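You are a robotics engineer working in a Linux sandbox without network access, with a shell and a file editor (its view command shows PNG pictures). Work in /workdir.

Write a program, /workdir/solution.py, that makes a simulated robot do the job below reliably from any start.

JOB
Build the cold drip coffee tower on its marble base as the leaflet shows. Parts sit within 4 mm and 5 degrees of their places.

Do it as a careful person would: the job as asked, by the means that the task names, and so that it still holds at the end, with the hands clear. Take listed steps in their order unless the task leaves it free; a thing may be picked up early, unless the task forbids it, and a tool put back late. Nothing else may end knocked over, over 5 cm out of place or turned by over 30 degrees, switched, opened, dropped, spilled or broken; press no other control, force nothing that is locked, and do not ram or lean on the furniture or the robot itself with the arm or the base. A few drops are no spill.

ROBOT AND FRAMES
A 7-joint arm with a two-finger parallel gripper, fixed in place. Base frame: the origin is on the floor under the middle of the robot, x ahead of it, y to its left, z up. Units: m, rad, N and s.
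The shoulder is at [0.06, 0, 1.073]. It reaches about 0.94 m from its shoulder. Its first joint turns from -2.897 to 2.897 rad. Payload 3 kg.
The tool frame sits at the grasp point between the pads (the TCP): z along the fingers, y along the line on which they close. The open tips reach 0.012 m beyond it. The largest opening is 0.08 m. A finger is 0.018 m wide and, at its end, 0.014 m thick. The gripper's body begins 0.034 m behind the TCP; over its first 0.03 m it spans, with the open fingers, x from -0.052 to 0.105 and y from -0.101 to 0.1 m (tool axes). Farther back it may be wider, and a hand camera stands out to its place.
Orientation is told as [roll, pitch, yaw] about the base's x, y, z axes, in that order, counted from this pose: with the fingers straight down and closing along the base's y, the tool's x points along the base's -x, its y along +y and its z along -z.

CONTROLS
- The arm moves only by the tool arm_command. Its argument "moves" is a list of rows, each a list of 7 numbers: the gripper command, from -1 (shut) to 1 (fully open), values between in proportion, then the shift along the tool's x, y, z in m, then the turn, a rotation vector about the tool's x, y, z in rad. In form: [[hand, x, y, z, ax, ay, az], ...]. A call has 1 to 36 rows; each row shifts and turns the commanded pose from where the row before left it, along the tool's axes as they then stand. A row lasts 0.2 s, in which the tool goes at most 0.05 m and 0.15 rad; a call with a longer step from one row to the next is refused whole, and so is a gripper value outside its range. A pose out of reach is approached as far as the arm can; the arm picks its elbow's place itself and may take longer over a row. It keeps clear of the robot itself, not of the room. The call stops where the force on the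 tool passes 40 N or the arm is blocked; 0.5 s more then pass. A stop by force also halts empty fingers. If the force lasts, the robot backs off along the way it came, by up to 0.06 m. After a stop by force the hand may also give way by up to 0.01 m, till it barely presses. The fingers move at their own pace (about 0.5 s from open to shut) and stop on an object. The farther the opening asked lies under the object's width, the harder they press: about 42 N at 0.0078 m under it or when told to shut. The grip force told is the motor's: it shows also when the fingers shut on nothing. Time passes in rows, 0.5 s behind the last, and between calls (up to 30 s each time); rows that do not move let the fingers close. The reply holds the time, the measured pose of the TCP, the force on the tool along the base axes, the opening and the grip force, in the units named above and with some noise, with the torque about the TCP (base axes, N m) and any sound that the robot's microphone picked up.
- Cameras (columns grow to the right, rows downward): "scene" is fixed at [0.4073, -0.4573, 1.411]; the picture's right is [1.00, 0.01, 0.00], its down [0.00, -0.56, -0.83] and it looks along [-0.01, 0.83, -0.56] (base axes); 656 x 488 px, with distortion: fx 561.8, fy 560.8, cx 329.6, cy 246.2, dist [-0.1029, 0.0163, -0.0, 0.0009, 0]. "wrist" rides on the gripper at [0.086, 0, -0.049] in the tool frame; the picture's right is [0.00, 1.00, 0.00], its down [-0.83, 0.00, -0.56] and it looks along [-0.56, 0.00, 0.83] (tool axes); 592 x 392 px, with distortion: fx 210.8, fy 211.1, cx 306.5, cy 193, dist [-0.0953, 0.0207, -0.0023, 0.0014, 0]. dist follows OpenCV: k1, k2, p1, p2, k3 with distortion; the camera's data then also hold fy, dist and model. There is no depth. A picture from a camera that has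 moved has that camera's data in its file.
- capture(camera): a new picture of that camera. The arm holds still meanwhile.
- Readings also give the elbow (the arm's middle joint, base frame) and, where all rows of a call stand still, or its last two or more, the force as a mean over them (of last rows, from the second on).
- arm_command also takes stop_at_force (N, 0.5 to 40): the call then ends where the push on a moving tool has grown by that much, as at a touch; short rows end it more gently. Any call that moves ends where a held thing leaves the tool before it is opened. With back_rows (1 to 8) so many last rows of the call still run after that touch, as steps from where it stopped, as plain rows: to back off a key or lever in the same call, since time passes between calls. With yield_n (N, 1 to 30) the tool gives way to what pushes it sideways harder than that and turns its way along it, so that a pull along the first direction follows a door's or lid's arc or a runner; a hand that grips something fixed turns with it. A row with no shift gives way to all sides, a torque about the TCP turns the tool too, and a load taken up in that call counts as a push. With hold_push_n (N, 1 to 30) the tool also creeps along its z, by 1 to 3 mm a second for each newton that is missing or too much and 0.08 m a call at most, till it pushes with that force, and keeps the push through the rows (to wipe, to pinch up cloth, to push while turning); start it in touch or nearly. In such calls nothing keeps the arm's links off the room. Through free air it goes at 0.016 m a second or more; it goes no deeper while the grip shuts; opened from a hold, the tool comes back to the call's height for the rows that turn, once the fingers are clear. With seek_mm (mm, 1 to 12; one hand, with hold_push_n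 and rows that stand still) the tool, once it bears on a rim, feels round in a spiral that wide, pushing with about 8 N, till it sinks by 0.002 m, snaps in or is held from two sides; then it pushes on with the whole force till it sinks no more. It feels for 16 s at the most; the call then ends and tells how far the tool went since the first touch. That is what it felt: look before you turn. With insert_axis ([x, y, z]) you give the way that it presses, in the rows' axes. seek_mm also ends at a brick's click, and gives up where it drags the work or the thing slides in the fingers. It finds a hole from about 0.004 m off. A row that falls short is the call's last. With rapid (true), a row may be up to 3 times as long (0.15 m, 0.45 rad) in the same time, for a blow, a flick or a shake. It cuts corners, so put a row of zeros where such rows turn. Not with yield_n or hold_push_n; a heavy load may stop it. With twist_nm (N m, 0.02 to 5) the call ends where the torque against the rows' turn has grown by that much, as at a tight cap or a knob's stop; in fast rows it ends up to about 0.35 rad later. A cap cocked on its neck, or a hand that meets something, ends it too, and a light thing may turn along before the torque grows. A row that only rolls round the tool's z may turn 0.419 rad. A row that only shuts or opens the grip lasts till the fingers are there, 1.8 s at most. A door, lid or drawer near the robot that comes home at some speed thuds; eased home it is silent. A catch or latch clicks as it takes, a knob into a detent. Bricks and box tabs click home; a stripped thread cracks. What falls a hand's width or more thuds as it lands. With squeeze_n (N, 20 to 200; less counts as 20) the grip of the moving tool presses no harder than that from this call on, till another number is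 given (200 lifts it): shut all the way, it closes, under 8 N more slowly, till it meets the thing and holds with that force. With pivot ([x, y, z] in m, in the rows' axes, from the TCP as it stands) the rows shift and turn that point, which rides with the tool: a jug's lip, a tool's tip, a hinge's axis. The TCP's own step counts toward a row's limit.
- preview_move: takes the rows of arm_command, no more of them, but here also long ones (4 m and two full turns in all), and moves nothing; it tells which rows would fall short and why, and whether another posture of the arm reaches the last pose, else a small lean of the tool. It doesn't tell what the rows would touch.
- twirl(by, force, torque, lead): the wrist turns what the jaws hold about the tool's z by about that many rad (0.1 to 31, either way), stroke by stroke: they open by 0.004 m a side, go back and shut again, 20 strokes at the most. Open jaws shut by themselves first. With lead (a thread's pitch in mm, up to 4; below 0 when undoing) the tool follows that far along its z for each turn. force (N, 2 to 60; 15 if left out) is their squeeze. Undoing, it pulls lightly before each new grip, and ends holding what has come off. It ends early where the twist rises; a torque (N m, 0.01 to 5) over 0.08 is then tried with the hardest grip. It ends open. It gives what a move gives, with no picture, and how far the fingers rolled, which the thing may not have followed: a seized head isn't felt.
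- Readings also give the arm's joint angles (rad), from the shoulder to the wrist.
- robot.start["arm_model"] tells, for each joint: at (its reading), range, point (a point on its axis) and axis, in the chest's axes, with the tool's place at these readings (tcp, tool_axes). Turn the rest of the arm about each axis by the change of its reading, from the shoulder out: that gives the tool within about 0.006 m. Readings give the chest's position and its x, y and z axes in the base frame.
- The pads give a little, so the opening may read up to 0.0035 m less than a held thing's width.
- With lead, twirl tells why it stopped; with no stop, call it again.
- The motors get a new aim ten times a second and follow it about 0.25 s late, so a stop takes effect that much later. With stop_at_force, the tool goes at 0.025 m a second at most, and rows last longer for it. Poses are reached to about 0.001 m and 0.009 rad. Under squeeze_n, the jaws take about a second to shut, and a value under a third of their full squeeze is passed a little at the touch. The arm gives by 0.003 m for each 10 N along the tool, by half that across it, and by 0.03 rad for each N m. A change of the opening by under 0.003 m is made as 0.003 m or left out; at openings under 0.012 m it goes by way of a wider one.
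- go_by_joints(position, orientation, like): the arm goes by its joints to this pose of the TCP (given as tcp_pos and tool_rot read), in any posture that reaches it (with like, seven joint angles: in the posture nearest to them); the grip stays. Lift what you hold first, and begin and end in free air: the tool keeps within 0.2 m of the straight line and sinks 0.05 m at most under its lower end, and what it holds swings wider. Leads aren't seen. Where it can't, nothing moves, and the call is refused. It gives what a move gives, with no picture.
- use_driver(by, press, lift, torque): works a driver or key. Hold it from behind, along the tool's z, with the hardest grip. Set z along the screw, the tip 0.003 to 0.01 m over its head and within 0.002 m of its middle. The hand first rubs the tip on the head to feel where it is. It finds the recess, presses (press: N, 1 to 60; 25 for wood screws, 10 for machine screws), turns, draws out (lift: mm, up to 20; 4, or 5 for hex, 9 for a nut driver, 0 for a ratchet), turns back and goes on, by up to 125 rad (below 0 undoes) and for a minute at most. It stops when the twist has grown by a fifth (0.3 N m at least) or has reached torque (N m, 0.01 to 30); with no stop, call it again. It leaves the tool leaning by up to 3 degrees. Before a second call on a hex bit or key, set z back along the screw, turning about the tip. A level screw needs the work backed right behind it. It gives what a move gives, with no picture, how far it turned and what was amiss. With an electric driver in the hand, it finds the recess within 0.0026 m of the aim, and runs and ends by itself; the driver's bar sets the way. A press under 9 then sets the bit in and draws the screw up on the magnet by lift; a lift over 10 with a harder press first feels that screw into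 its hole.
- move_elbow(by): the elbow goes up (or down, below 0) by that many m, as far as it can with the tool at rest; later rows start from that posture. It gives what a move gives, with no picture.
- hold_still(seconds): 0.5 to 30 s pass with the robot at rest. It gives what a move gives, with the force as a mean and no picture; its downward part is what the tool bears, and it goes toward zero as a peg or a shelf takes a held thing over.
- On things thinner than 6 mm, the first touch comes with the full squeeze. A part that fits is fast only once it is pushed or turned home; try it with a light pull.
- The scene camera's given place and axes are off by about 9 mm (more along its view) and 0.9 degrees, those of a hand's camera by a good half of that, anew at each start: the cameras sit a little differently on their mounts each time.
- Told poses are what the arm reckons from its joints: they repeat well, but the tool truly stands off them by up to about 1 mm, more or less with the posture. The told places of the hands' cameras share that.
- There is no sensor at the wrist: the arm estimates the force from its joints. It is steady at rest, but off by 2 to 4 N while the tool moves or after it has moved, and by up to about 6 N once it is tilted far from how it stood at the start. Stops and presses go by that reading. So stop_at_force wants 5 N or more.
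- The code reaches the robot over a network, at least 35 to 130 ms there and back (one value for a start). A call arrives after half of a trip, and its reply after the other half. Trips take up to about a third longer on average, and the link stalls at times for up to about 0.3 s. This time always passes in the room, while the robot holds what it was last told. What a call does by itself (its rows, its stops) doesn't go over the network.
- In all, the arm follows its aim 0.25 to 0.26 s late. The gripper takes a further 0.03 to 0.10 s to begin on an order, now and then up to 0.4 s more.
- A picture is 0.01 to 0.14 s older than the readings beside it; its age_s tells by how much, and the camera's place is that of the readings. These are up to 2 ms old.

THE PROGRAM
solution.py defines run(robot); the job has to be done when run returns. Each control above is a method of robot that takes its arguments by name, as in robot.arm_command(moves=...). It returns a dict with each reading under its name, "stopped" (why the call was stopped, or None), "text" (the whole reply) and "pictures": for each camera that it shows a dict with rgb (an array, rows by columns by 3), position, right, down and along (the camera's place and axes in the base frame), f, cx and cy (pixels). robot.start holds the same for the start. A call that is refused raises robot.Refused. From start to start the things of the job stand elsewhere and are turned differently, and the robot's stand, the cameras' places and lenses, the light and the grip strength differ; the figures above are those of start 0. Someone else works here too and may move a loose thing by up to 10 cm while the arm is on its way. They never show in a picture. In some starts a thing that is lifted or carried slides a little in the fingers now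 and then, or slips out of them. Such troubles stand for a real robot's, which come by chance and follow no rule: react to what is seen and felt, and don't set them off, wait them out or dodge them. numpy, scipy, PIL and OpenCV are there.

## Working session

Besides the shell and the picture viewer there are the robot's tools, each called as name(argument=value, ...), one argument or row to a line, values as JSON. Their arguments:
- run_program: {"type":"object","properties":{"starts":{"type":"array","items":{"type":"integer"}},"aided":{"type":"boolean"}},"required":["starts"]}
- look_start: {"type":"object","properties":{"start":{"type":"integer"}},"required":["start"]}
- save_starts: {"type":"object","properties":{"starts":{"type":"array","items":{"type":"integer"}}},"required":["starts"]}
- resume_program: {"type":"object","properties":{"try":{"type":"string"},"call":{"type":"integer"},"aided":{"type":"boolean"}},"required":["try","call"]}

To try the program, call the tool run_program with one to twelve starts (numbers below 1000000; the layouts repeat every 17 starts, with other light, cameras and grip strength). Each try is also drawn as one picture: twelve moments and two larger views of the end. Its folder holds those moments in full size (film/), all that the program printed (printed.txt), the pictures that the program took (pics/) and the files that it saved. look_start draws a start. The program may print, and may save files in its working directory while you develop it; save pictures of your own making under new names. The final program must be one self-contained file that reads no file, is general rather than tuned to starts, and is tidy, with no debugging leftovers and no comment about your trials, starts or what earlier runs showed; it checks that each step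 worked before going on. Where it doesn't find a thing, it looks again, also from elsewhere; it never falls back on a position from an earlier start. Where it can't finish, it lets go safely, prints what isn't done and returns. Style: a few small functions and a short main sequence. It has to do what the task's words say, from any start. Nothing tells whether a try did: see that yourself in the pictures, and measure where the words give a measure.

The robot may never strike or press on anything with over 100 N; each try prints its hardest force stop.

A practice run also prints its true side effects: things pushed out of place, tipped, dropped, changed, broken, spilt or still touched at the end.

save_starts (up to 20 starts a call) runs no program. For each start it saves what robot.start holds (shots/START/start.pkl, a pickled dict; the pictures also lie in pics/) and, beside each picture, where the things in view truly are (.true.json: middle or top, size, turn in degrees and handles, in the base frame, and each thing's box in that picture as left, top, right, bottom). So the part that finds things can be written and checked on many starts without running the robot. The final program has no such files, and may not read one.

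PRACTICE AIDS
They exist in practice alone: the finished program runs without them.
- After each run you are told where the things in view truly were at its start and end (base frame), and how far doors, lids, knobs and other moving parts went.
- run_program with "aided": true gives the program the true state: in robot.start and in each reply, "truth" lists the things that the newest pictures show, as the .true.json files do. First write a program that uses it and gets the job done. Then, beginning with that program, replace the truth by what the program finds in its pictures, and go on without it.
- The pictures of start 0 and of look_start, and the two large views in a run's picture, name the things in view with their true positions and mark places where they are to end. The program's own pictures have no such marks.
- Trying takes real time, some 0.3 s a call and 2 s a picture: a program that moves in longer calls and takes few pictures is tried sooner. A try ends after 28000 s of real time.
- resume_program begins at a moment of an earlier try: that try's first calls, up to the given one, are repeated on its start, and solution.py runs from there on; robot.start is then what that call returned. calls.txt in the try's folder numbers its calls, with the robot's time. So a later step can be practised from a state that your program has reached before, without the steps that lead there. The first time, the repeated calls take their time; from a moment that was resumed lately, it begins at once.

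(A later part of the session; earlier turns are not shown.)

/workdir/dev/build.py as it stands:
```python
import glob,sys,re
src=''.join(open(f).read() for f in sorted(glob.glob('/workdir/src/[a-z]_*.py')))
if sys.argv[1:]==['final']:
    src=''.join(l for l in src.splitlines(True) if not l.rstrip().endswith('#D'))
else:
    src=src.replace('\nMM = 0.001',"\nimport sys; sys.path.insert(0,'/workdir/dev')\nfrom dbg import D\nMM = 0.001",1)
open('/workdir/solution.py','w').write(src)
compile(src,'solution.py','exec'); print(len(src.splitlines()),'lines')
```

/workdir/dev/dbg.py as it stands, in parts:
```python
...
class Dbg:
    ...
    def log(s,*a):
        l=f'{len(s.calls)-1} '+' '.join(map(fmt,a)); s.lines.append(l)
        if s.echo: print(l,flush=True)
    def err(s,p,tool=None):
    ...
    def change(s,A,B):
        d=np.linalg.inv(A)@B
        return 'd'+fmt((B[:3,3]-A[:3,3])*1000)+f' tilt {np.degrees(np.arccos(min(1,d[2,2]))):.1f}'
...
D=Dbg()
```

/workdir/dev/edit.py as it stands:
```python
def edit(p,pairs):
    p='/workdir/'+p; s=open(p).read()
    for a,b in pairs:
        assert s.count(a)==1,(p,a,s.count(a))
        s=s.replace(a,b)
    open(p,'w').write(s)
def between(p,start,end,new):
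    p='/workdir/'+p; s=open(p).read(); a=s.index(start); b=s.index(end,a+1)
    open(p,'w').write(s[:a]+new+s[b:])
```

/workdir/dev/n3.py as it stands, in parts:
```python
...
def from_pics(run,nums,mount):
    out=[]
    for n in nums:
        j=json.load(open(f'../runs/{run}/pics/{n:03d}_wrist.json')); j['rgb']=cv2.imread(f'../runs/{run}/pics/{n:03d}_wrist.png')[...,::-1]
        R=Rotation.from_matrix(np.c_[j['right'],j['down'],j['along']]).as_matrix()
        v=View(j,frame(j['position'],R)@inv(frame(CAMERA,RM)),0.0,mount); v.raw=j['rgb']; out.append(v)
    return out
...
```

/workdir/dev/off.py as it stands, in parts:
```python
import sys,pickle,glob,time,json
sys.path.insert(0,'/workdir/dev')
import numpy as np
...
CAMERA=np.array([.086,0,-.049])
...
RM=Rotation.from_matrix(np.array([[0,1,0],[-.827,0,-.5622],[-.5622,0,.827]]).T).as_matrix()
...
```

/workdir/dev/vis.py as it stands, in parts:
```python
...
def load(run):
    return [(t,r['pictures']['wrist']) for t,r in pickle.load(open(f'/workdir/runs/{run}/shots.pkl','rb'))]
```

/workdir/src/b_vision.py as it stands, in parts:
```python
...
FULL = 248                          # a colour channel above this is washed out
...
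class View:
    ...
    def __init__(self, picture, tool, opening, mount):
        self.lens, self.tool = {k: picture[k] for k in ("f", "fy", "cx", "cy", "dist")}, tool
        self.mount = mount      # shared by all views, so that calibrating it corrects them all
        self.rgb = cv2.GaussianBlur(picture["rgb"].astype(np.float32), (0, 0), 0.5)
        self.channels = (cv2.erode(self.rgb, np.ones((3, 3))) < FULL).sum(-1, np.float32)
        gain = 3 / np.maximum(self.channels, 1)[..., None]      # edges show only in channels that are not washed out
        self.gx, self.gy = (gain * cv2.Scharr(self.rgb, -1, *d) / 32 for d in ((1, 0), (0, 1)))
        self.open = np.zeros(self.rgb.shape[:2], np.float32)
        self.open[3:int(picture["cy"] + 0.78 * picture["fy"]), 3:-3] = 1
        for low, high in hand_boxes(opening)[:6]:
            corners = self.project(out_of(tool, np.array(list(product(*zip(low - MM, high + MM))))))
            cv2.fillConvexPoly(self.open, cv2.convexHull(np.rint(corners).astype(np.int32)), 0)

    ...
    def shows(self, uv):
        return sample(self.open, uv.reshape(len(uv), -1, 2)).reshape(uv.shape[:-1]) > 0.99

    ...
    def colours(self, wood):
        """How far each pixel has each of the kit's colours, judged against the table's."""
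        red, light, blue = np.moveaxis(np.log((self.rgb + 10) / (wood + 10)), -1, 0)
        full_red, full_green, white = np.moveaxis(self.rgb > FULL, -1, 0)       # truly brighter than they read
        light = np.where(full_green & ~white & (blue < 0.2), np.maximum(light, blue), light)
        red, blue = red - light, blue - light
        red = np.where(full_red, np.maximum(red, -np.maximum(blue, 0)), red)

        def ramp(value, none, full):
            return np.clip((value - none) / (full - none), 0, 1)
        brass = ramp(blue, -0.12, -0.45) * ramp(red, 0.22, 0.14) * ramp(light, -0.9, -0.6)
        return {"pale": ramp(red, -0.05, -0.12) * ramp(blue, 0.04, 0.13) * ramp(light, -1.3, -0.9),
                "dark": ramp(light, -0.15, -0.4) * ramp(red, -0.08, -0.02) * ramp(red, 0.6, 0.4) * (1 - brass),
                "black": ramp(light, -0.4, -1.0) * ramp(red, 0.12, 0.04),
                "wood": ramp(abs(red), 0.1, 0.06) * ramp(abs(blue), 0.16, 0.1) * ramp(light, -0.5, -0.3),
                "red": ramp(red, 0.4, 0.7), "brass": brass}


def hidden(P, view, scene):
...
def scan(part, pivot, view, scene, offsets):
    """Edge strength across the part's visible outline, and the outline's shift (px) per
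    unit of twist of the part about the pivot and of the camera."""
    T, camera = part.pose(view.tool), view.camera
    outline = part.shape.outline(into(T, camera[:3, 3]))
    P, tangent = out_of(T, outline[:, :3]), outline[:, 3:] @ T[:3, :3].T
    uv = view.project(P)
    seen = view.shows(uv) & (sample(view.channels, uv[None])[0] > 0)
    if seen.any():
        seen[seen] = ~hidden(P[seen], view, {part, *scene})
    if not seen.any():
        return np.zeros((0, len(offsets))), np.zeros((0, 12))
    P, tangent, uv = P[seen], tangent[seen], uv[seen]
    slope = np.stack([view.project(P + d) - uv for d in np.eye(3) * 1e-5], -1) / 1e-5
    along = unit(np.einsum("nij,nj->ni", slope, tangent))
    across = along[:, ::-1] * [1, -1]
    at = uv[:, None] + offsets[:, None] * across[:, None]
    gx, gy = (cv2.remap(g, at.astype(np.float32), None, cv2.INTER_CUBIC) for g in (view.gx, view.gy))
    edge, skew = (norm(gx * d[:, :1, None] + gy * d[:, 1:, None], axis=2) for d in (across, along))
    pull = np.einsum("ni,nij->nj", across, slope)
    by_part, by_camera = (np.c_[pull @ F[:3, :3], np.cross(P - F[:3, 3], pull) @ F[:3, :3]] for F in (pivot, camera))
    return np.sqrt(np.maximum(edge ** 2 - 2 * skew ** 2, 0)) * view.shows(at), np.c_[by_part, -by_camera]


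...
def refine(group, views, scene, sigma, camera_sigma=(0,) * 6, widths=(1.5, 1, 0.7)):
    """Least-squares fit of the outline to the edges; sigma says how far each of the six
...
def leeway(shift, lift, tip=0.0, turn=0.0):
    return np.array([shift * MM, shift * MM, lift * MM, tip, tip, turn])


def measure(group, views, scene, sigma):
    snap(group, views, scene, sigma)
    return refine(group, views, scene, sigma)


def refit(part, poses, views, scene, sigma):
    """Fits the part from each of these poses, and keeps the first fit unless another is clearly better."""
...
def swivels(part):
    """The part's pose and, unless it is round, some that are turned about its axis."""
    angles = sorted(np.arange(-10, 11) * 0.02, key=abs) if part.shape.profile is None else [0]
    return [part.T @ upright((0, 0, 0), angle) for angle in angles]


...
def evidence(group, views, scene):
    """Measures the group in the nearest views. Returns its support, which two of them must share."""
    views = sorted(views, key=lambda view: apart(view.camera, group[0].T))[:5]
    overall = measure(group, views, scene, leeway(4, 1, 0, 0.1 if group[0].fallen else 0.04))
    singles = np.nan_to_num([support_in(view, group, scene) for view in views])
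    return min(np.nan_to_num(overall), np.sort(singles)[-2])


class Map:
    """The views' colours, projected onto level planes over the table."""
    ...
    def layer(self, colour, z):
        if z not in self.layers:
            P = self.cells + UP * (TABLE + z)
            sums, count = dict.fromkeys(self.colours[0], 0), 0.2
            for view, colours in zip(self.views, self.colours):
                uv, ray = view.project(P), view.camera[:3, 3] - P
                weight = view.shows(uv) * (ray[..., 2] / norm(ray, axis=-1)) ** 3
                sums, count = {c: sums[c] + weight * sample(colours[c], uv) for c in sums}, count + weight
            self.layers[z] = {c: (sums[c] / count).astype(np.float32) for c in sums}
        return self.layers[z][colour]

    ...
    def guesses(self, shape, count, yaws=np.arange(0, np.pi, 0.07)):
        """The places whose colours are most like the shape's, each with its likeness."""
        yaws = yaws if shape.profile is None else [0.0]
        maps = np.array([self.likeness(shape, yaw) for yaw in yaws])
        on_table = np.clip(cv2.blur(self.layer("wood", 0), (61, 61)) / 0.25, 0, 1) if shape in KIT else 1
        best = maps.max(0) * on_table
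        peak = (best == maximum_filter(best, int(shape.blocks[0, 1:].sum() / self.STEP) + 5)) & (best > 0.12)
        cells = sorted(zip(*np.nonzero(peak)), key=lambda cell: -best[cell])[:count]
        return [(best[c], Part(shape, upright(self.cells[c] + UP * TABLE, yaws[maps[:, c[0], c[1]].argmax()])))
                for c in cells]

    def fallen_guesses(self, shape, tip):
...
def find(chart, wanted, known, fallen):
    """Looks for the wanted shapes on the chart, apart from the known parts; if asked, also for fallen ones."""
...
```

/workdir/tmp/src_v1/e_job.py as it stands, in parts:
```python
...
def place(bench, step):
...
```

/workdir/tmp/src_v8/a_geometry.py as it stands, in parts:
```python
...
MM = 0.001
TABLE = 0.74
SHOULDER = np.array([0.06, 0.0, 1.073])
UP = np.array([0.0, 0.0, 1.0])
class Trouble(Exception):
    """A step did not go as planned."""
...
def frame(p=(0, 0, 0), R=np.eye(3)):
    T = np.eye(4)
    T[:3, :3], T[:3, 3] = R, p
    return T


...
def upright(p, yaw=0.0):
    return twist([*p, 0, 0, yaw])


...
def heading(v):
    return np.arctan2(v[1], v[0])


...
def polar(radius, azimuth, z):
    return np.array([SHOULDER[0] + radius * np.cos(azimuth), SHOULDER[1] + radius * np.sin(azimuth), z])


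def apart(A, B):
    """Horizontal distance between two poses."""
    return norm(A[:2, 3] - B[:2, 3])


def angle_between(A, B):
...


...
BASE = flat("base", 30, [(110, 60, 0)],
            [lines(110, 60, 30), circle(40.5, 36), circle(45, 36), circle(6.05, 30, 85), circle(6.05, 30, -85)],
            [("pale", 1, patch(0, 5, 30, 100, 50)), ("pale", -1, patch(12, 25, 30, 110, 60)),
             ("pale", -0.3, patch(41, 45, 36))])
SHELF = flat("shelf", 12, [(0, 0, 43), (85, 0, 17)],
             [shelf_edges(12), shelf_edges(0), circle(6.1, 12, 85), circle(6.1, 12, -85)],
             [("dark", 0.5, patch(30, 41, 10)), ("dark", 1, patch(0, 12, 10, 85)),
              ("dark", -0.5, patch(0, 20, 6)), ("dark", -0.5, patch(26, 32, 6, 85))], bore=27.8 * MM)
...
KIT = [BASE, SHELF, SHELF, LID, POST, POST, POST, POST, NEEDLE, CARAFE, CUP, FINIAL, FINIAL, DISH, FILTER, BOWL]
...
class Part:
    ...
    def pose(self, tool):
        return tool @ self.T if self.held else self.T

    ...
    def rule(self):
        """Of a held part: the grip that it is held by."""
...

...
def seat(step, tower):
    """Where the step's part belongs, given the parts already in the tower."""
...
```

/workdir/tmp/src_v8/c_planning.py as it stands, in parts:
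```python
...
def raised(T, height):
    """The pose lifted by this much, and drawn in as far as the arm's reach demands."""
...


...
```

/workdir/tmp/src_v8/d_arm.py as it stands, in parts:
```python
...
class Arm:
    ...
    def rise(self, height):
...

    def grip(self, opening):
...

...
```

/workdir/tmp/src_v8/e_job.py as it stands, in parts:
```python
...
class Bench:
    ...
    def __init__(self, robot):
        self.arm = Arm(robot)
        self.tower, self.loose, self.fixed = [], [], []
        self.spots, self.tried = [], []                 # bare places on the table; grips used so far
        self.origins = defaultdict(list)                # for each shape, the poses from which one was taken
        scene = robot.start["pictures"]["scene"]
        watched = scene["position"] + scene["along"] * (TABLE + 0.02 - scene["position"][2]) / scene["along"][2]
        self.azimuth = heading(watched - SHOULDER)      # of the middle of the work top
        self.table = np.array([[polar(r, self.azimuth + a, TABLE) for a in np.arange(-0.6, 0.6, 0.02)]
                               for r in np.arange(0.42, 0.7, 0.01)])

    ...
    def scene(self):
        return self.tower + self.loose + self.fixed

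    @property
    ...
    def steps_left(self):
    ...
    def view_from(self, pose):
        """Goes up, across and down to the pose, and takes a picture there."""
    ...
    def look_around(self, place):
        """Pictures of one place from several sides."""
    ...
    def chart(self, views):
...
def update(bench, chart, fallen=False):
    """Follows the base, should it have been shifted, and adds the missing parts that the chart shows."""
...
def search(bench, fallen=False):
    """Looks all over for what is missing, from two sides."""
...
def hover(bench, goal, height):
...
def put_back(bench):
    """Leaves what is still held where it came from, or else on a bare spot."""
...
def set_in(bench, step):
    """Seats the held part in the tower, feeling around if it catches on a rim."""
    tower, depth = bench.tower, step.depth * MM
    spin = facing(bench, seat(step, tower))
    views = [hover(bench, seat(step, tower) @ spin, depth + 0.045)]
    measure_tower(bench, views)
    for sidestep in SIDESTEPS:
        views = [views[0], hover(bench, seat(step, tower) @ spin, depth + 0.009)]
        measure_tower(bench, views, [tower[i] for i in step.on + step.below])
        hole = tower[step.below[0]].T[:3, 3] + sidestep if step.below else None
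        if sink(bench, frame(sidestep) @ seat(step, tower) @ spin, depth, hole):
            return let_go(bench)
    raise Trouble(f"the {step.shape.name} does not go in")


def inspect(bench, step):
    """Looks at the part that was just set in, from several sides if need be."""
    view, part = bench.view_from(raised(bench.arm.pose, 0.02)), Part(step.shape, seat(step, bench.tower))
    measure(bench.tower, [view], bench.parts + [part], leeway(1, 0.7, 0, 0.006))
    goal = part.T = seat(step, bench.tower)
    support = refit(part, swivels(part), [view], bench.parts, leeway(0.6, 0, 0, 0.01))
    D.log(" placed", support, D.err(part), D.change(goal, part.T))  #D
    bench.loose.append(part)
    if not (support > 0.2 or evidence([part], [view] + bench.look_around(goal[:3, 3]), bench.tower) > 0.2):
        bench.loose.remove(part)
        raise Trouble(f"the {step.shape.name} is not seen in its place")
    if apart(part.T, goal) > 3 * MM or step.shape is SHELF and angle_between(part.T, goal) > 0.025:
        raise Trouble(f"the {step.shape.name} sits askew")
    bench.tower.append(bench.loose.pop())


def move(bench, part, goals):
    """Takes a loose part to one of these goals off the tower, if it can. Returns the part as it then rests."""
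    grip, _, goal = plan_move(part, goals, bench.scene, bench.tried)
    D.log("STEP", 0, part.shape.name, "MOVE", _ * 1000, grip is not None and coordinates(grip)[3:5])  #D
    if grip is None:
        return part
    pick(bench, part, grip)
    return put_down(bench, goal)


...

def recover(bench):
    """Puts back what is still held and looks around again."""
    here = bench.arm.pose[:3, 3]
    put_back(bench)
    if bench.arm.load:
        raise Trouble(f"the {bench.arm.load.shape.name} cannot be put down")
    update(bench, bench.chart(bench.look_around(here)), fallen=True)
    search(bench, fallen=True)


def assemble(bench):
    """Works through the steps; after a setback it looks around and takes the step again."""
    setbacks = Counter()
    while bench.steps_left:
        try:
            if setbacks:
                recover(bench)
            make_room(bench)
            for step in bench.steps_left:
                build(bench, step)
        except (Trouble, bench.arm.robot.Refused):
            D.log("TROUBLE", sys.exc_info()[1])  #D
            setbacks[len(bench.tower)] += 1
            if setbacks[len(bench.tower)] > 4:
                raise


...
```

```bash
cd /workdir && cat > /tmp/e1.py <<'EOF'
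import sys; sys.path.insert(0,'/workdir/dev')
from edit import *
edit('src/b_vision.py',[
("""        self.rgb = cv2.GaussianBlur(picture["rgb"].astype(np.float32), (0, 0), 0.5)
        self.channels = (cv2.erode(self.rgb, np.ones((3, 3))) < FULL).sum(-1, np.float32)
        gain = 3 / np.maximum(self.channels, 1)[..., None]      # edges show only in channels that are not washed out
        self.gx, self.gy = (gain * cv2.Scharr(self.rgb, -1, *d) / 32 for d in ((1, 0), (0, 1)))
        self.open = np.zeros(self.rgb.shape[:2], np.float32)
        self.open[3:int(picture["cy"] + 0.78 * picture["fy"]), 3:-3] = 1
""",
"""        smooth = cv2.GaussianBlur(picture["rgb"].astype(np.float32), (0, 0), 0.5)
        self.rgb = np.rint(smooth).astype(np.uint8)
        self.channels = (cv2.erode(smooth, np.ones((3, 3))) < FULL).sum(-1, np.uint8)
        gain = 3 / np.maximum(self.channels, 1)[..., None]      # edges show only in channels that are not washed out
        self.gx, self.gy = (np.rint(gain * cv2.Scharr(smooth, -1, *d)).astype(np.int16) for d in ((1, 0), (0, 1)))
        self.open = np.zeros_like(self.channels)
        self.open[3:int(picture["cy"] + 0.78 * picture["fy"]), 3:-3] = 255
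"""),
(".reshape(uv.shape[:-1]) > 0.99", ".reshape(uv.shape[:-1]) > 252"),
('''        """How far each pixel has each of the kit's colours, judged against the table's."""
        red, light, blue = np.moveaxis(np.log((self.rgb + 10) / (wood + 10)), -1, 0)
''','''        """How far (0 to 255) each pixel has each of the kit's colours, judged against the table's."""
        red, light, blue = np.moveaxis(np.log((self.rgb + 10.0) / (wood + 10)), -1, 0)
'''),
("""        return {"pale": ramp(red, -0.05, -0.12) * ramp(blue, 0.04, 0.13) * ramp(light, -1.3, -0.9),
""","""        maps = {"pale": ramp(red, -0.05, -0.12) * ramp(blue, 0.04, 0.13) * ramp(light, -1.3, -0.9),
"""),
("""                "red": ramp(red, 0.4, 0.7), "brass": brass}
""","""                "red": ramp(red, 0.4, 0.7), "brass": brass}
        return {colour: np.rint(255 * share).astype(np.uint8) for colour, share in maps.items()}
"""),
("None, cv2.INTER_CUBIC) for g in (view.gx, view.gy))", "None, cv2.INTER_CUBIC) / 32 for g in (view.gx, view.gy))"),
("(sums[c] / count).astype(np.float32)", "(sums[c] / count / 255).astype(np.float32)"),
("""        yaws = yaws if shape.profile is None else [0.0]
        maps = np.array([self.likeness(shape, yaw) for yaw in yaws])
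        on_table = np.clip(cv2.blur(self.layer("wood", 0), (61, 61)) / 0.25, 0, 1) if shape in KIT else 1
        best = maps.max(0) * on_table
""","""        best = turn = 0
        for yaw in yaws if shape.profile is None else [0.0]:
            likeness = self.likeness(shape, yaw)
            best, turn = np.maximum(likeness, best), np.where(likeness > best, yaw, turn)
        if shape in KIT:        # it has to be on the table
            best *= np.clip(cv2.blur(self.layer("wood", 0), (61, 61)) / 0.25, 0, 1)
"""),
("""        return [(best[c], Part(shape, upright(self.cells[c] + UP * TABLE, yaws[maps[:, c[0], c[1]].argmax()])))
                for c in cells]
""","""        return [(best[c], Part(shape, upright(self.cells[c] + UP * TABLE, turn[c]))) for c in cells]
"""),
])
EOF
python3 /tmp/e1.py && cd dev && cat off.py | head -30 && OMP_NUM_THREADS=1 timeout 300 python3 p9.py 046_start215
```

```text
import sys,pickle,glob,time,json
sys.path.insert(0,'/workdir/dev')
import numpy as np
from dbg import D
np.set_printoptions(precision=4,suppress=True,linewidth=200)
import os
for f in sorted(glob.glob(os.environ.get('SRC','/workdir/src')+'/[a-z]_*.py')): exec(compile(open(f).read(),f,'exec'))
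from data import survey_run,truth
from core import sheet
CAMERA=np.array([.086,0,-.049])
NAMES={'base':BASE,'post':POST,'shelf':SHELF,'finial':FINIAL,'carafe':CARAFE,'cup':CUP,'disc':FILTER,'dish':DISH,'bowl':BOWL,'needle':NEEDLE,'lid':LID,'block':RACK}
RM=Rotation.from_matrix(np.array([[0,1,0],[-.827,0,-.5622],[-.5622,0,.827]]).T).as_matrix()
def mkviews(shots,opening=None):
    mount=frame(CAMERA,RM); out=[]
    for t,r in shots:
        p=r['pictures']['wrist']; R=Rotation.from_matrix(np.c_[p['right'],p['down'],p['along']]).as_matrix()
        tool=frame(np.array(p['position'])+[0,0,.0017],R)@inv(frame(CAMERA,RM))
        w=r['state']['gripper_width'] if 'state' in r else (opening or 0.08)
        v=View(p,tool,w,mount); v.raw=p['rgb']; v.tag=t; out.append(v)
    return out
def tparts(things): return [Part(NAMES[t['name'].split()[-1]],upright([*t['centre'][:2],t['foot_top_z'][0]],np.radians(t['yaw']))) for t in things if t['name'].split()[-1] in NAMES]
def true_parts(i): return tparts([t for L in truth(i%17).values() for t in L])
def overlay(part,view,scene=(),k=4,pad=15,gamma=1):
    T=part.pose(view.tool); E=part.shape.outline(into(T,view.camera[:3,3])); P=out_of(T,E[:,:3]); uv=view.project(P)
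    ok=view.shows(uv)&~hidden(P,view,{part,*scene}); h,w=view.raw.shape[:2]
    lo=np.clip(uv.min(0)-pad,0,[w-20,h-20]).astype(int); hi=np.maximum((uv.max(0)+pad).astype(int),lo+20)
    im=cv2.resize(np.ascontiguousarray(view.raw[lo[1]:hi[1],lo[0]:hi[0],::-1]),None,fx=k,fy=k,interpolation=cv2.INTER_CUBIC)
    im=(255*(im/255.)**gamma).astype(np.uint8)
    for p in ((uv-lo+.5)*k-.5)[ok]: cv2.circle(im,(int(p[0]*16),int(p[1]*16)),16,(255,0,255),-1,cv2.LINE_AA,4)
    return im
guess 1.9 s 250 MB
0.6387319204662485
cal 2.2 s 250 MB
update 10.6 s 309 MB
[]
cards 12.7 s 309 MB
spots 12.7 s 309 MB
room 21.3 s 309 MB
0.0205149563289775
choose 21.3 s 309 MB
```

```bash
cd /workdir && cat > /tmp/e1.py <<'EOF'
import sys; sys.path.insert(0,'/workdir/dev')
from edit import *
edit('src/b_vision.py',[
("""{c: (sums[c] / count / 255).astype(np.float32) for c in sums}
        return self.layers[z][colour]
""","""{c: np.rint(sums[c] / count).astype(np.uint8) for c in sums}
        return self.layers[z][colour] / np.float32(255)
"""),
])
EOF
python3 /tmp/e1.py && cd dev && OMP_NUM_THREADS=1 timeout 300 python3 p9.py 046_start215 && cat > p12.py <<'EOF'
import tracemalloc; tracemalloc.start()
from n3 import *
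import resource
def mark(s):
    c,p=tracemalloc.get_traced_memory(); tracemalloc.reset_peak(); print(s,c>>20,p>>20,resource.getrusage(0).ru_maxrss//1024,flush=True)
mark('imp'); run='046_start215'
nums=sorted(int(f.split('/')[-1][:-10]) for f in glob.glob(f'../runs/{run}/pics/*_wrist.png')); nums=[k for k in nums if k][:15]
mount=frame(CAMERA,RM); L=from_pics(run,nums,mount); mark('views'); az=np.median([heading(v.tool[:3,3]-SHOULDER) for v in L[:9]])
table=np.array([[polar(r,az+a,TABLE) for a in np.arange(-.6,.6,.02)] for r in np.arange(.42,.7,.01)])
c=Map(L[:9],polar(.6,az,0),.66,table); mark('map'); c.layer('wood',0); mark('layer'); base=c.guesses(BASE,1)[0][1]; mark('guess')
refine([base],L,[],leeway(10,5,0,.1),[.005]*3+[.012]*3,(8,8,5,3,2,1,.7,.7)); mark('cal')
for sh in dict.fromkeys(KIT[1:]): find(c,[sh],[base],False); mark(sh.name)
print(len(c.layers))
EOF
OMP_NUM_THREADS=1 timeout 300 python3 p12.py
```

```text
guess 1.7 s 241 MB
0.6387319204662485
cal 2.1 s 241 MB
update 10.3 s 255 MB
[]
cards 12.5 s 255 MB
spots 12.5 s 255 MB
room 21.0 s 255 MB
0.0205149563289775
choose 21.0 s 255 MB
imp 30 31 117
views 97 110 209
map 113 133 231
layer 114 156 258
guess 117 159 264
cal 117 127 264
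shelf 119 162 267
lid 120 163 269
post 122 165 269
needle 123 165 270
carafe 125 166 271
cup 125 162 271
finial 126 168 271
dish 126 141 271
filter 126 138 271
bowl 128 171 274
13
```

```bash
cd /workdir && cat dev/dbg.py; cat dev/dropall.txt; cat dev/show.sh dev/brief.sh dev/verdict.py
```

```text
import numpy as np,pickle,time
NAME={'filter':'disc'}
def fmt(x):
    if isinstance(x,(float,np.floating)): return f'{x:.3g}' if abs(x)<100 else f'{x:.0f}'
    if isinstance(x,np.ndarray): return '['+' '.join(f'{v:.2f}' if abs(v)<10 else f'{v:.1f}' for v in x.ravel())+']'
    if isinstance(x,(list,tuple)): return '('+' '.join(map(fmt,x))+')'
    return str(x)
class Proxy:
    def __init__(s,r,d): s._r=r; s._d=d; s.start=r.start; s.Refused=r.Refused; d.calls.append(('start',{},r.start)); d.truth=r.start.get('truth',[])
    def __getattr__(s,n):
        f=getattr(s._r,n)
        def g(**k):
            r=f(**k); s._d.calls.append((n,k,r))
            if n=='capture': s._d.truth=r.get('truth',[])
            if r.get('heard'): s._d.log('HEARD',r['heard'])
            return r
        return g
class Dbg:
    def __init__(s): s.calls=[]; s.truth=[]; s.lines=[]; s.notes=[]; s.echo=False; s.store=True; s.hook=None
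    def wrap(s,r): s.calls=[]; s.lines=[]; return Proxy(r,s)
    def log(s,*a):
        l=f'{len(s.calls)-1} '+' '.join(map(fmt,a)); s.lines.append(l)
        if s.echo: print(l,flush=True)
    def err(s,p,tool=None):
        T=p.pose(tool); n=NAME.get(p.shape.name,p.shape.name); h=.036 if n=='base' else p.shape.height
        c=T[:3,3]+T[:3,2]*h/2
        L=[t for t in s.truth if t['name'].split()[-1]==n]
        if not L: return '-'
        t=min(L,key=lambda t:np.linalg.norm(c-t['centre']))
        e=(c-t['centre'])*1000; o='<'+' '.join(f'{v:.1f}' for v in e)
        if n in('base','shelf'): o+=f" y{(np.degrees(np.arctan2(T[1,0],T[0,0]))-t['yaw']+90)%180-90:.1f}"
        if t['tilt']: o+=f" T{t['tilt']}"
        return o+'>'
    def change(s,A,B):
        d=np.linalg.inv(A)@B
        return 'd'+fmt((B[:3,3]-A[:3,3])*1000)+f' tilt {np.degrees(np.arccos(min(1,d[2,2]))):.1f}'
    def step(s,arm,pose,tip):
        t=np.r_[np.zeros(3) if tip is None else tip,1]
        s.log('    .',(arm.pose@t-pose@t)[:3]*1000,arm.trim[:2]*1000,arm.force,f'z={pose[2,3]:.4f}')
    def drop(s,bench,g):
        """practice only: let the held part fall once"""
        import json,os
        arm=bench.arm; name=arm.load.shape.name
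        if not hasattr(s,'todo') or s.owner is not bench:
            s.owner=bench; s.todo=json.load(open('/workdir/dev/drops.json')) if os.path.exists('/workdir/dev/drops.json') else {}
            s.rng=np.random.default_rng(int(abs(arm.robot.start['tcp_pos'][0])*1e5))
        if name not in s.todo: return
        if s.todo[name]=='fall':
            key=(name,len(bench.tower)); s.done=getattr(s,'done',set())
            if (id(bench),key) in s.done or g['STEPS'][len(bench.tower)-1].shape.name!=name: return
            s.done.add((id(bench),key)); load=arm.load; h=s.rng.uniform(.08,.19); s.log('DROP',name,h); s.force(bench,g,name)
            arm.move([g['raised'](arm.aim,h)]); arm.load=None; arm.hand=min(load.rule.opening/40-.8,1)
            arm.move([g['raised'](arm.aim,.05)],rest=5); arm.load=load; arm.grip(0); return
        tip=s.todo.pop(name); load=arm.load; UP=g['UP']; best=None
        spots=[T[:3,3] for T in g['roomiest'](bench.spots,bench.scene,load.shape)]; spots.sort(key=lambda p:abs(g['coordinates'](g['frame'](p))[0]-.58))
        for z in np.arange(.79,.95,.01):
            for p in spots[:3]:
                for turn in s.rng.uniform(-2.2,3.5,8):
                    r,az=g['coordinates'](g['frame'](p))[:2]; U=g['from_coordinates'](r,az,z,turn,-tip); q=g['posture'](U)
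                    low=g['out_of'](U@load.T,load.shape.edges[:,:3])[:,2].min()
                    if best is None and ((g['LIMITS'][:,0]<q)&(q<g['LIMITS'][:,1])).all() and low>.745 and np.linalg.norm(g['tool_at'](q)-U)<.01 and g['clearance'](U,.07,bench.scene,load)>.005: best=U
        s.log('DROP',name,best is not None and best[2,3])
        if best is not None: bench.view_from(best)
        arm.load=None; arm.grip(g['GRIPS'][load.shape].opening*.001); arm.move([g['raised'](arm.aim,.08)],rest=8); arm.load=load; arm.grip(0)
    def force(s,bench,g,name):
        if not s.todo.get('force'): return
        g.setdefault('_fg',g['fallen_grips']); g.setdefault('_tend',g['tend']); n=len(bench.tried); inv=np.linalg.inv
        want={('finial',11):52,('finial',12):11,('bowl',13):54}.get((name,len(bench.tower)))
        def fg(part):
            for T in g['_fg'](part):
                if len(bench.tried)>n or part not in bench.loose or g['Part'](part.shape,inv(T)@part.T,True).rule.width==want: yield T
        def tend(b,part):
            if want==11 and len(b.tried)==n and part.shape.name=='finial':
                spots=[T[:3,3] for T in g['roomiest'](b.spots,[p for p in b.scene if p is not part],part.shape)][:2]
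                q=g['move'](b,part,[g['resting'](part.shape,p,y,np.pi) for p in spots for y in np.arange(6)*np.pi/3])
                if q is not part: b.loose.remove(q); s.log('DROP inverted'); raise g['Trouble']('inverted')
                b.tried.append(np.eye(4))
            g['_tend'](b,part)
        g['fallen_grips'],g['tend']=fg,tend
    def save(s):
        if s.store:
            open('log.txt','w').write('\n'.join(s.lines)+'\n'); pickle.dump(s.calls,open('calls.pkl','wb'))
D=Dbg()


def run(robot):
    robot = D.wrap(robot)
    bench = Bench(robot); arm = bench.arm
    rng = np.random.default_rng(int(abs(arm.pose[0, 3]) * 1e5))
    try:
        take_stock(bench)
        for shape in [CARAFE, CUP, FILTER, DISH, BOWL, LID, FINIAL, FINIAL, NEEDLE, POST, POST, POST, POST]:
            try:
                goal = upright(bench.tower[0].T[:3, 3] + UP * 0.2)
                grip, room, part = choose(shape, goal, bench.loose, bench.tower + bench.fixed)
                if grip is None: continue
                pick(bench, part, grip)
                h = rng.uniform(0.04, 0.22)
                here = arm.pose[:3, 3]
                arm.load = None
                arm.move([raised(arm.pose, h)])
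                arm.hand = min(GRIPS[shape].opening / 40 - 1 + .2, 1)
                arm.move([raised(arm.pose, 0.05)], rest=5)
                D.log("DROP", shape.name, h, here)
                bench.look_around(here)
                D.log("LOOKED")
            except Trouble as t:
                D.log("TROUBLE", t)
    finally:
        D.save()
#!/bin/bash
# show.sh run from to : log without step lines
awk -v a=$2 -v b=$3 '$1>=a && $1<=b' /workdir/runs/$1/log.txt | grep -vE '^[0-9]+ +(\.|touch|under|tower 0|rooms|spot)|as much as was' | cut -c1-170
#!/bin/bash
# events only
for d in "$@"; do echo "== $d"; grep -E 'TROUBLE|DROP|FALLEN|MOVE|bed|SLID|TIPPED|stopped|HEARD|missing \([a-z]|miss [0-9][0-9]|ASIDE|followed' /workdir/runs/$d/log.txt | sed -E 's/found \(.{80,}\) missing/missing/' | cut -c1-190; done
import sys,glob,re
for pat in sys.argv[1:]:
  for d in sorted(glob.glob(f'/workdir/runs/{pat}*')):
    L=open(d+'/log.txt').read().splitlines(); bad=[]
    for l in L:
        w=l.split()
        if len(w)>3 and w[1] in('seen','held','placed','under','tower') and '<' in l:
            e=[float(x) for x in re.search(r'<([^>]*)>',l).group(1).split()[:3]]
            if max(abs(e[0]),abs(e[1]))>2.2 or abs(e[2])>3.5: bad.append(l[:70])
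    print(d[14:],'downs',sum(' down' in l for l in L),'picks',sum(' width' in l for l in L),bad[:4])
```

```bash
cd /workdir/dev && (SRC=/workdir/tmp/src_v8 OMP_NUM_THREADS=1 timeout 500 python3 p6.py 045_start195 045_start198 045_start203 046_start210 046_start215 044_start189 044_start1056 044_start1102 > ../tmp/old.txt 2>&1 &) ; OMP_NUM_THREADS=1 timeout 500 python3 p6.py 045_start195 045_start198 045_start203 046_start210 046_start215 044_start189 044_start1056 044_start1102 > ../tmp/new.txt 2>&1; sleep 15; cat ../tmp/old.txt; echo; cat ../tmp/new.txt
```

```text
045_start195 base 0.66/0.22 cal 0.66 found 15 err 1.6 mintrue 0.38 bowl maxfalse 0.18 post bowl 0.38 0.12 cards 2 spots 66
045_start198 base 0.69/0.21 cal 0.65 found 15 err 1.3 mintrue 0.32 bowl maxfalse 0.15 filter bowl 0.32 0.14 cards 2 spots 41
045_start203 base 0.59/0.24 cal 0.63 found 15 err 1.1 mintrue 0.33 bowl maxfalse 0.20 filter bowl 0.33 0.17 cards 2 spots 58
046_start210 base 0.76/0.23 cal 0.66 found 15 err 1.4 mintrue 0.34 bowl maxfalse 0.22 needle bowl 0.34 0.13 cards 2 spots 48
046_start215 base 0.73/0.18 cal 0.64 found 15 err 1.1 mintrue 0.34 bowl maxfalse 0.19 filter bowl 0.34 0.16 cards 3 spots 44
044_start189 base 0.65/0.22 cal 0.43 found 14 err 1.3 mintrue 0.00 bowl maxfalse 0.22 filter bowl 0.00 0.17 cards 2 spots 40
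044_start1056 base 0.80/0.27 cal 0.60 found 15 err 2.4 mintrue 0.31 bowl maxfalse 0.19 filter bowl 0.31 0.14 cards 2 spots 47
044_start1102 base 0.50/0.22 cal 0.64 found 15 err 1.0 mintrue 0.33 bowl maxfalse 0.16 filter bowl 0.33 0.12 cards 2 spots 67

045_start195 base 0.66/0.30 cal 0.66 found 15 err 1.6 mintrue 0.38 bowl maxfalse 0.18 post bowl 0.38 0.12 cards 2 spots 66
045_start198 base 0.69/0.21 cal 0.65 found 15 err 1.3 mintrue 0.32 bowl maxfalse 0.15 filter bowl 0.32 0.14 cards 2 spots 41
045_start203 base 0.59/0.24 cal 0.63 found 15 err 1.1 mintrue 0.33 bowl maxfalse 0.20 filter bowl 0.33 0.17 cards 2 spots 58
046_start210 base 0.77/0.23 cal 0.66 found 15 err 1.4 mintrue 0.34 bowl maxfalse 0.22 needle bowl 0.34 0.13 cards 2 spots 48
046_start215 base 0.73/0.18 cal 0.64 found 15 err 1.1 mintrue 0.34 bowl maxfalse 0.19 filter bowl 0.34 0.16 cards 3 spots 44
044_start189 base 0.65/0.22 cal 0.44 found 14 err 1.3 mintrue 0.00 bowl maxfalse 0.22 filter bowl 0.00 0.16 cards 2 spots 40
044_start1056 base 0.80/0.27 cal 0.60 found 15 err 2.4 mintrue 0.31 bowl maxfalse 0.19 filter bowl 0.31 0.14 cards 2 spots 47
044_start1102 base 0.50/0.22 cal 0.64 found 15 err 1.0 mintrue 0.33 bowl maxfalse 0.16 filter bowl 0.33 0.12 cards 2 spots 67
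```

```bash
cd /workdir && cat > /tmp/e1.py <<'EOF'
import sys; sys.path.insert(0,'/workdir/dev')
from edit import *
edit('src/e_job.py',[
("""        self.tower, self.loose, self.fixed = [], [], []
""","""        self.tower, self.loose, self.fixed = [], [], []
        self.unsure = []                                # kept clear of, though it has not been seen yet
"""),
("        return self.tower + self.loose + self.fixed\n","        return self.tower + self.loose + self.fixed + self.unsure\n"),
("""        views = [views[0], hover(bench, seat(step, tower) @ spin, depth + 0.009)]
""","""        D.drop_at_seat(bench, 45)  #D
        views = [views[0], hover(bench, seat(step, tower) @ spin, depth + 0.009)]
        D.drop_at_seat(bench, 9)  #D
"""),
])
between('src/e_job.py','def inspect(bench, step):','def move(bench','''def accept(bench, step, part):
    """Counts a part that was seen in the step's place to the tower, unless it has to be set in anew."""
    goal, bench.unsure = seat(step, bench.tower), []
    if apart(part.T, goal) > 3 * MM or step.shape is SHELF and angle_between(part.T, goal) > 0.025:
        bench.loose.append(part)
        raise Trouble(f"the {step.shape.name} sits askew")
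    bench.tower.append(part)


def inspect(bench, step):
    """Looks at the part that was just set in, from several sides if need be."""
    view, part = bench.view_from(raised(bench.arm.pose, 0.02)), Part(step.shape, seat(step, bench.tower))
    measure(bench.tower, [view], bench.parts + [part], leeway(1, 0.7, 0, 0.006))
    part.T, bench.unsure = seat(step, bench.tower), [part]
    support = refit(part, swivels(part), [view], bench.parts, leeway(0.6, 0, 0, 0.01))
    D.log(" placed", support, D.err(part), D.change(seat(step, bench.tower), part.T))  #D
    if not (support > 0.2 or evidence([part], [view] + bench.look_around(part.middle), bench.tower) > 0.2):
        raise Trouble(f"the {step.shape.name} is not seen in its place")
    accept(bench, step, part)


''')
between('src/e_job.py','def recover(bench):','def assemble(bench','''def recover(bench):
    """Puts back what is still held and looks around again. A lost part may have dropped into its place."""
    here, step = bench.arm.pose[:3, 3], bench.steps_left[0]
    put_back(bench)
    if bench.arm.load:
        raise Trouble(f"the {bench.arm.load.shape.name} cannot be put down")
    bench.unsure = [part := Part(step.shape, seat(step, bench.tower))]
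    update(bench, bench.chart(bench.look_around(here)), fallen=True)
    support = evidence([part], bench.look_around(part.middle), bench.tower) if step.shape in bench.missing else 0
    D.log(" seat", support, D.err(part), D.change(seat(step, bench.tower), part.T))  #D
    if support < 0.3:
        search(bench, fallen=True)
    bench.unsure = []
    if support > 0.2 and step.shape in bench.missing:
        accept(bench, step, part)


''')
edit('dev/dbg.py',[("    def force(s,bench,g,name):","""    def drop_at_seat(s,bench,h):
        arm=bench.arm; key=f'seat{len(bench.tower)}'
        if s.todo.get(key)!=h or (id(bench),key) in s.__dict__.setdefault('done',set()): return
        s.done.add((id(bench),key)); load=arm.load; s.log('DROP at seat',load.shape.name,h)
        arm.load=None; arm.grip(load.rule.release*.001); arm.rise(.03); arm.load=load; arm.grip(0); raise RuntimeError('still held')
    def force(s,bench,g,name):""")])
EOF
python3 /tmp/e1.py && sed -n '/^def assemble/,/^def run/p' src/e_job.py
```

```text
def assemble(bench):
    """Works through the steps; after a setback it looks around and takes the step again."""
    setbacks = Counter()
    while bench.steps_left:
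        try:
            if setbacks:
                recover(bench)
            make_room(bench)
            for step in bench.steps_left:
                build(bench, step)
        except (Trouble, bench.arm.robot.Refused):
            D.log("TROUBLE", sys.exc_info()[1])  #D
            setbacks[len(bench.tower)] += 1
            if setbacks[len(bench.tower)] > 4:
                raise


def run(robot):
```

```bash
cd /workdir && python3 -c "
import json; json.dump({f'seat{i}':9 for i in range(1,16)},open('dev/drops.json','w'))" && python3 dev/build.py
```

```text
1449 lines
```

run_program(
  starts=[1001,1006,1011],
  aided=true,
)

```text
start 1001: the program ran to its end; ended at 750 s after 419 calls; force stops 0; side effects: none; picture: runs/047_start1001/film.png
truly, at the start (base frame, m): marble tower base middle [0.276, 0.561, 0.758], turned 35.0 degrees; walnut post middle [0.557, 0.436, 0.81], turned -42.0 degrees; walnut post middle [0.594, 0.403, 0.81], turned -42.0 degrees; walnut post middle [0.631, 0.369, 0.81], turned -42.0 degrees; walnut post middle [0.668, 0.335, 0.81], turned -42.0 degrees; walnut ring shelf middle [0.516, 0.276, 0.746], turned -42.0 degrees; brass finial middle [0.472, 0.545, 0.766], turned 22.0 degrees; walnut ring shelf middle [0.345, 0.28, 0.746], turned 140.0 degrees; brass finial middle [0.454, 0.463, 0.766], turned -125.0 degrees; small glass carafe middle [0.207, 0.717, 0.781], turned -46.0 degrees; glass grounds cup middle [0.134, 0.632, 0.776], turned 140.0 degrees; steel filter disc middle [0.078, 0.554, 0.768], turned 172.0 degrees; white drip dish middle [0.014, 0.616, 0.749], turned -137.0 degrees; glass water bowl middle [0.149, 0.812, 0.782], turned -44.0 degrees; red valve needle middle [0.613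, 0.312, 0.775], turned -42.0 degrees; walnut tower lid middle [-0.012, 0.759, 0.756], turned 126.0 degrees
truly, at the end (base frame, m): marble tower base middle [0.276, 0.561, 0.758], turned 35.0 degrees; walnut post middle [0.346, 0.61, 0.812], turned 28.0 degrees; walnut post middle [0.594, 0.403, 0.81], turned -146.0 degrees; walnut post middle [0.631, 0.369, 0.81], turned -43.0 degrees; walnut post middle [0.668, 0.335, 0.81], turned -43.0 degrees; walnut ring shelf middle [0.516, 0.276, 0.746], turned -42.0 degrees; brass finial middle [0.472, 0.545, 0.766], turned 22.0 degrees; walnut ring shelf middle [0.345, 0.28, 0.746], turned 140.0 degrees; brass finial middle [0.454, 0.463, 0.766], turned -125.0 degrees; small glass carafe middle [0.276, 0.561, 0.811], turned -61.0 degrees; glass grounds cup middle [0.134, 0.632, 0.776], turned 140.0 degrees; steel filter disc middle [0.078, 0.554, 0.768], turned 172.0 degrees; white drip dish middle [0.014, 0.616, 0.749], turned -137.0 degrees; glass water bowl middle [0.149, 0.812, 0.782], turned -44.0 degrees; red valve needle middle [0.613, 0.312, 0.775], turned -42.0 degrees; walnut tower lid middle [-0.012, 0.759, 0.756], turned 126.0 degrees
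Not done, because the arm did not get where it was sent: post, post, shelf, cup, filter, dish, post, post, shelf, finial, finial, bowl, needle, lid

start 1006: the program ran to its end; ended at 677 s after 389 calls; force stops 0; side effects: none; picture: runs/047_start1006/film.png
truly, at the start (base frame, m): marble tower base middle [0.345, 0.451, 0.758], turned -64.0 degrees; walnut post middle [0.539, 0.39, 0.81], turned -45.0 degrees; walnut post middle [0.574, 0.355, 0.81], turned -45.0 degrees; walnut post middle [0.609, 0.32, 0.81], turned -45.0 degrees; walnut post middle [0.645, 0.284, 0.81], turned -45.0 degrees; walnut ring shelf middle [0.529, 0.197, 0.746], turned -41.0 degrees; brass finial middle [0.683, 0.222, 0.766], turned 112.0 degrees; walnut ring shelf middle [0.379, 0.183, 0.746], turned -41.0 degrees; brass finial middle [0.27, 0.272, 0.766], turned -61.0 degrees; small glass carafe middle [0.238, 0.63, 0.781], turned -180.0 degrees; glass grounds cup middle [0.181, 0.388, 0.776], turned 179.0 degrees; steel filter disc middle [-0.002, 0.537, 0.768], turned 91.0 degrees; white drip dish middle [0.113, 0.511, 0.749], turned 66.0 degrees; glass water bowl middle [0.122, 0.762, 0.782], turned -57.0 degrees; red valve needle middle [0.589, 0.264, 0.775], turned -45.0 degrees; walnut tower lid middle [0.064, 0.643, 0.756], turned -45.0 degrees
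truly, at the end (base frame, m): marble tower base middle [0.345, 0.451, 0.758], turned -64.0 degrees; walnut post middle [0.307, 0.528, 0.812], turned 16.0 degrees; walnut post middle [0.573, 0.355, 0.81], turned -46.0 degrees; walnut post middle [0.609, 0.32, 0.81], turned -45.0 degrees; walnut post middle [0.645, 0.284, 0.81], turned -44.0 degrees; walnut ring shelf middle [0.529, 0.197, 0.746], turned -41.0 degrees; brass finial middle [0.683, 0.222, 0.766], turned 112.0 degrees; walnut ring shelf middle [0.379, 0.183, 0.746], turned -41.0 degrees; brass finial middle [0.27, 0.272, 0.766], turned -61.0 degrees; small glass carafe middle [0.344, 0.451, 0.811], turned 165.0 degrees; glass grounds cup middle [0.181, 0.388, 0.776], turned 179.0 degrees; steel filter disc middle [-0.002, 0.537, 0.768], turned 91.0 degrees; white drip dish middle [0.113, 0.511, 0.749], turned 66.0 degrees; glass water bowl middle [0.122, 0.762, 0.782], turned -57.0 degrees; red valve needle middle [0.589, 0.264, 0.775], turned -45.0 degrees; walnut tower lid middle [0.064, 0.643, 0.756], turned -45.0 degrees
Not done, because the arm did not get where it was sent: post, post, shelf, cup, filter, dish, post, post, shelf, finial, finial, bowl, needle, lid

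start 1011: the program ran to its end; ended at 1327 s after 828 calls; force stops 0; side effects: none; picture: runs/047_start1011/film.png
truly, at the start (base frame, m): marble tower base middle [0.369, 0.577, 0.758], turned 45.0 degrees; walnut post middle [0.609, 0.461, 0.81], turned -45.0 degrees; walnut post middle [0.645, 0.426, 0.81], turned -45.0 degrees; walnut post middle [0.68, 0.39, 0.81], turned -45.0 degrees; walnut post middle [0.716, 0.355, 0.81], turned -45.0 degrees; walnut ring shelf middle [0.603, 0.19, 0.746], turned 156.0 degrees; brass finial middle [0.494, 0.456, 0.766], turned -57.0 degrees; walnut ring shelf middle [0.411, 0.337, 0.746], turned 105.0 degrees; brass finial middle [0.789, 0.284, 0.766], turned 151.0 degrees; small glass carafe middle [0.316, 0.708, 0.781], turned -44.0 degrees; glass grounds cup middle [0.227, 0.642, 0.776], turned -43.0 degrees; steel filter disc middle [0.245, 0.447, 0.768], turned 103.0 degrees; white drip dish middle [0.142, 0.566, 0.749], turned 137.0 degrees; glass water bowl middle [0.14, 0.725, 0.782], turned -49.0 degrees; red valve needle middle [0.66, 0.335, 0.775], turned -45.0 degrees; walnut tower lid middle [0.068, 0.635, 0.756], turned -47.0 degrees
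truly, at the end (base frame, m): marble tower base middle [0.369, 0.577, 0.758], turned 45.0 degrees; walnut post middle [0.429, 0.637, 0.812], turned 64.0 degrees; walnut post middle [0.309, 0.517, 0.812], turned 50.0 degrees; walnut post middle [0.429, 0.637, 0.934], turned 14.0 degrees; walnut post middle [0.715, 0.355, 0.81], turned -106.0 degrees; walnut ring shelf middle [0.603, 0.19, 0.746], turned 156.0 degrees; brass finial middle [0.494, 0.456, 0.766], turned -57.0 degrees; walnut ring shelf middle [0.37, 0.577, 0.886], turned 45.0 degrees; brass finial middle [0.789, 0.284, 0.766], turned 151.0 degrees; small glass carafe middle [0.369, 0.577, 0.811], turned -60.0 degrees; glass grounds cup middle [0.37, 0.577, 0.894], turned -74.0 degrees; steel filter disc middle [0.37, 0.578, 0.891], turned 102.0 degrees; white drip dish middle [0.37, 0.577, 0.932], turned 106.0 degrees; glass water bowl middle [0.14, 0.725, 0.782], turned -49.0 degrees; red valve needle middle [0.66, 0.335, 0.775], turned -45.0 degrees; walnut tower lid middle [0.068, 0.635, 0.756], turned -47.0 degrees
Not done, because the tower is not where it was: post, post, shelf, finial, finial, bowl, needle, lid
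```

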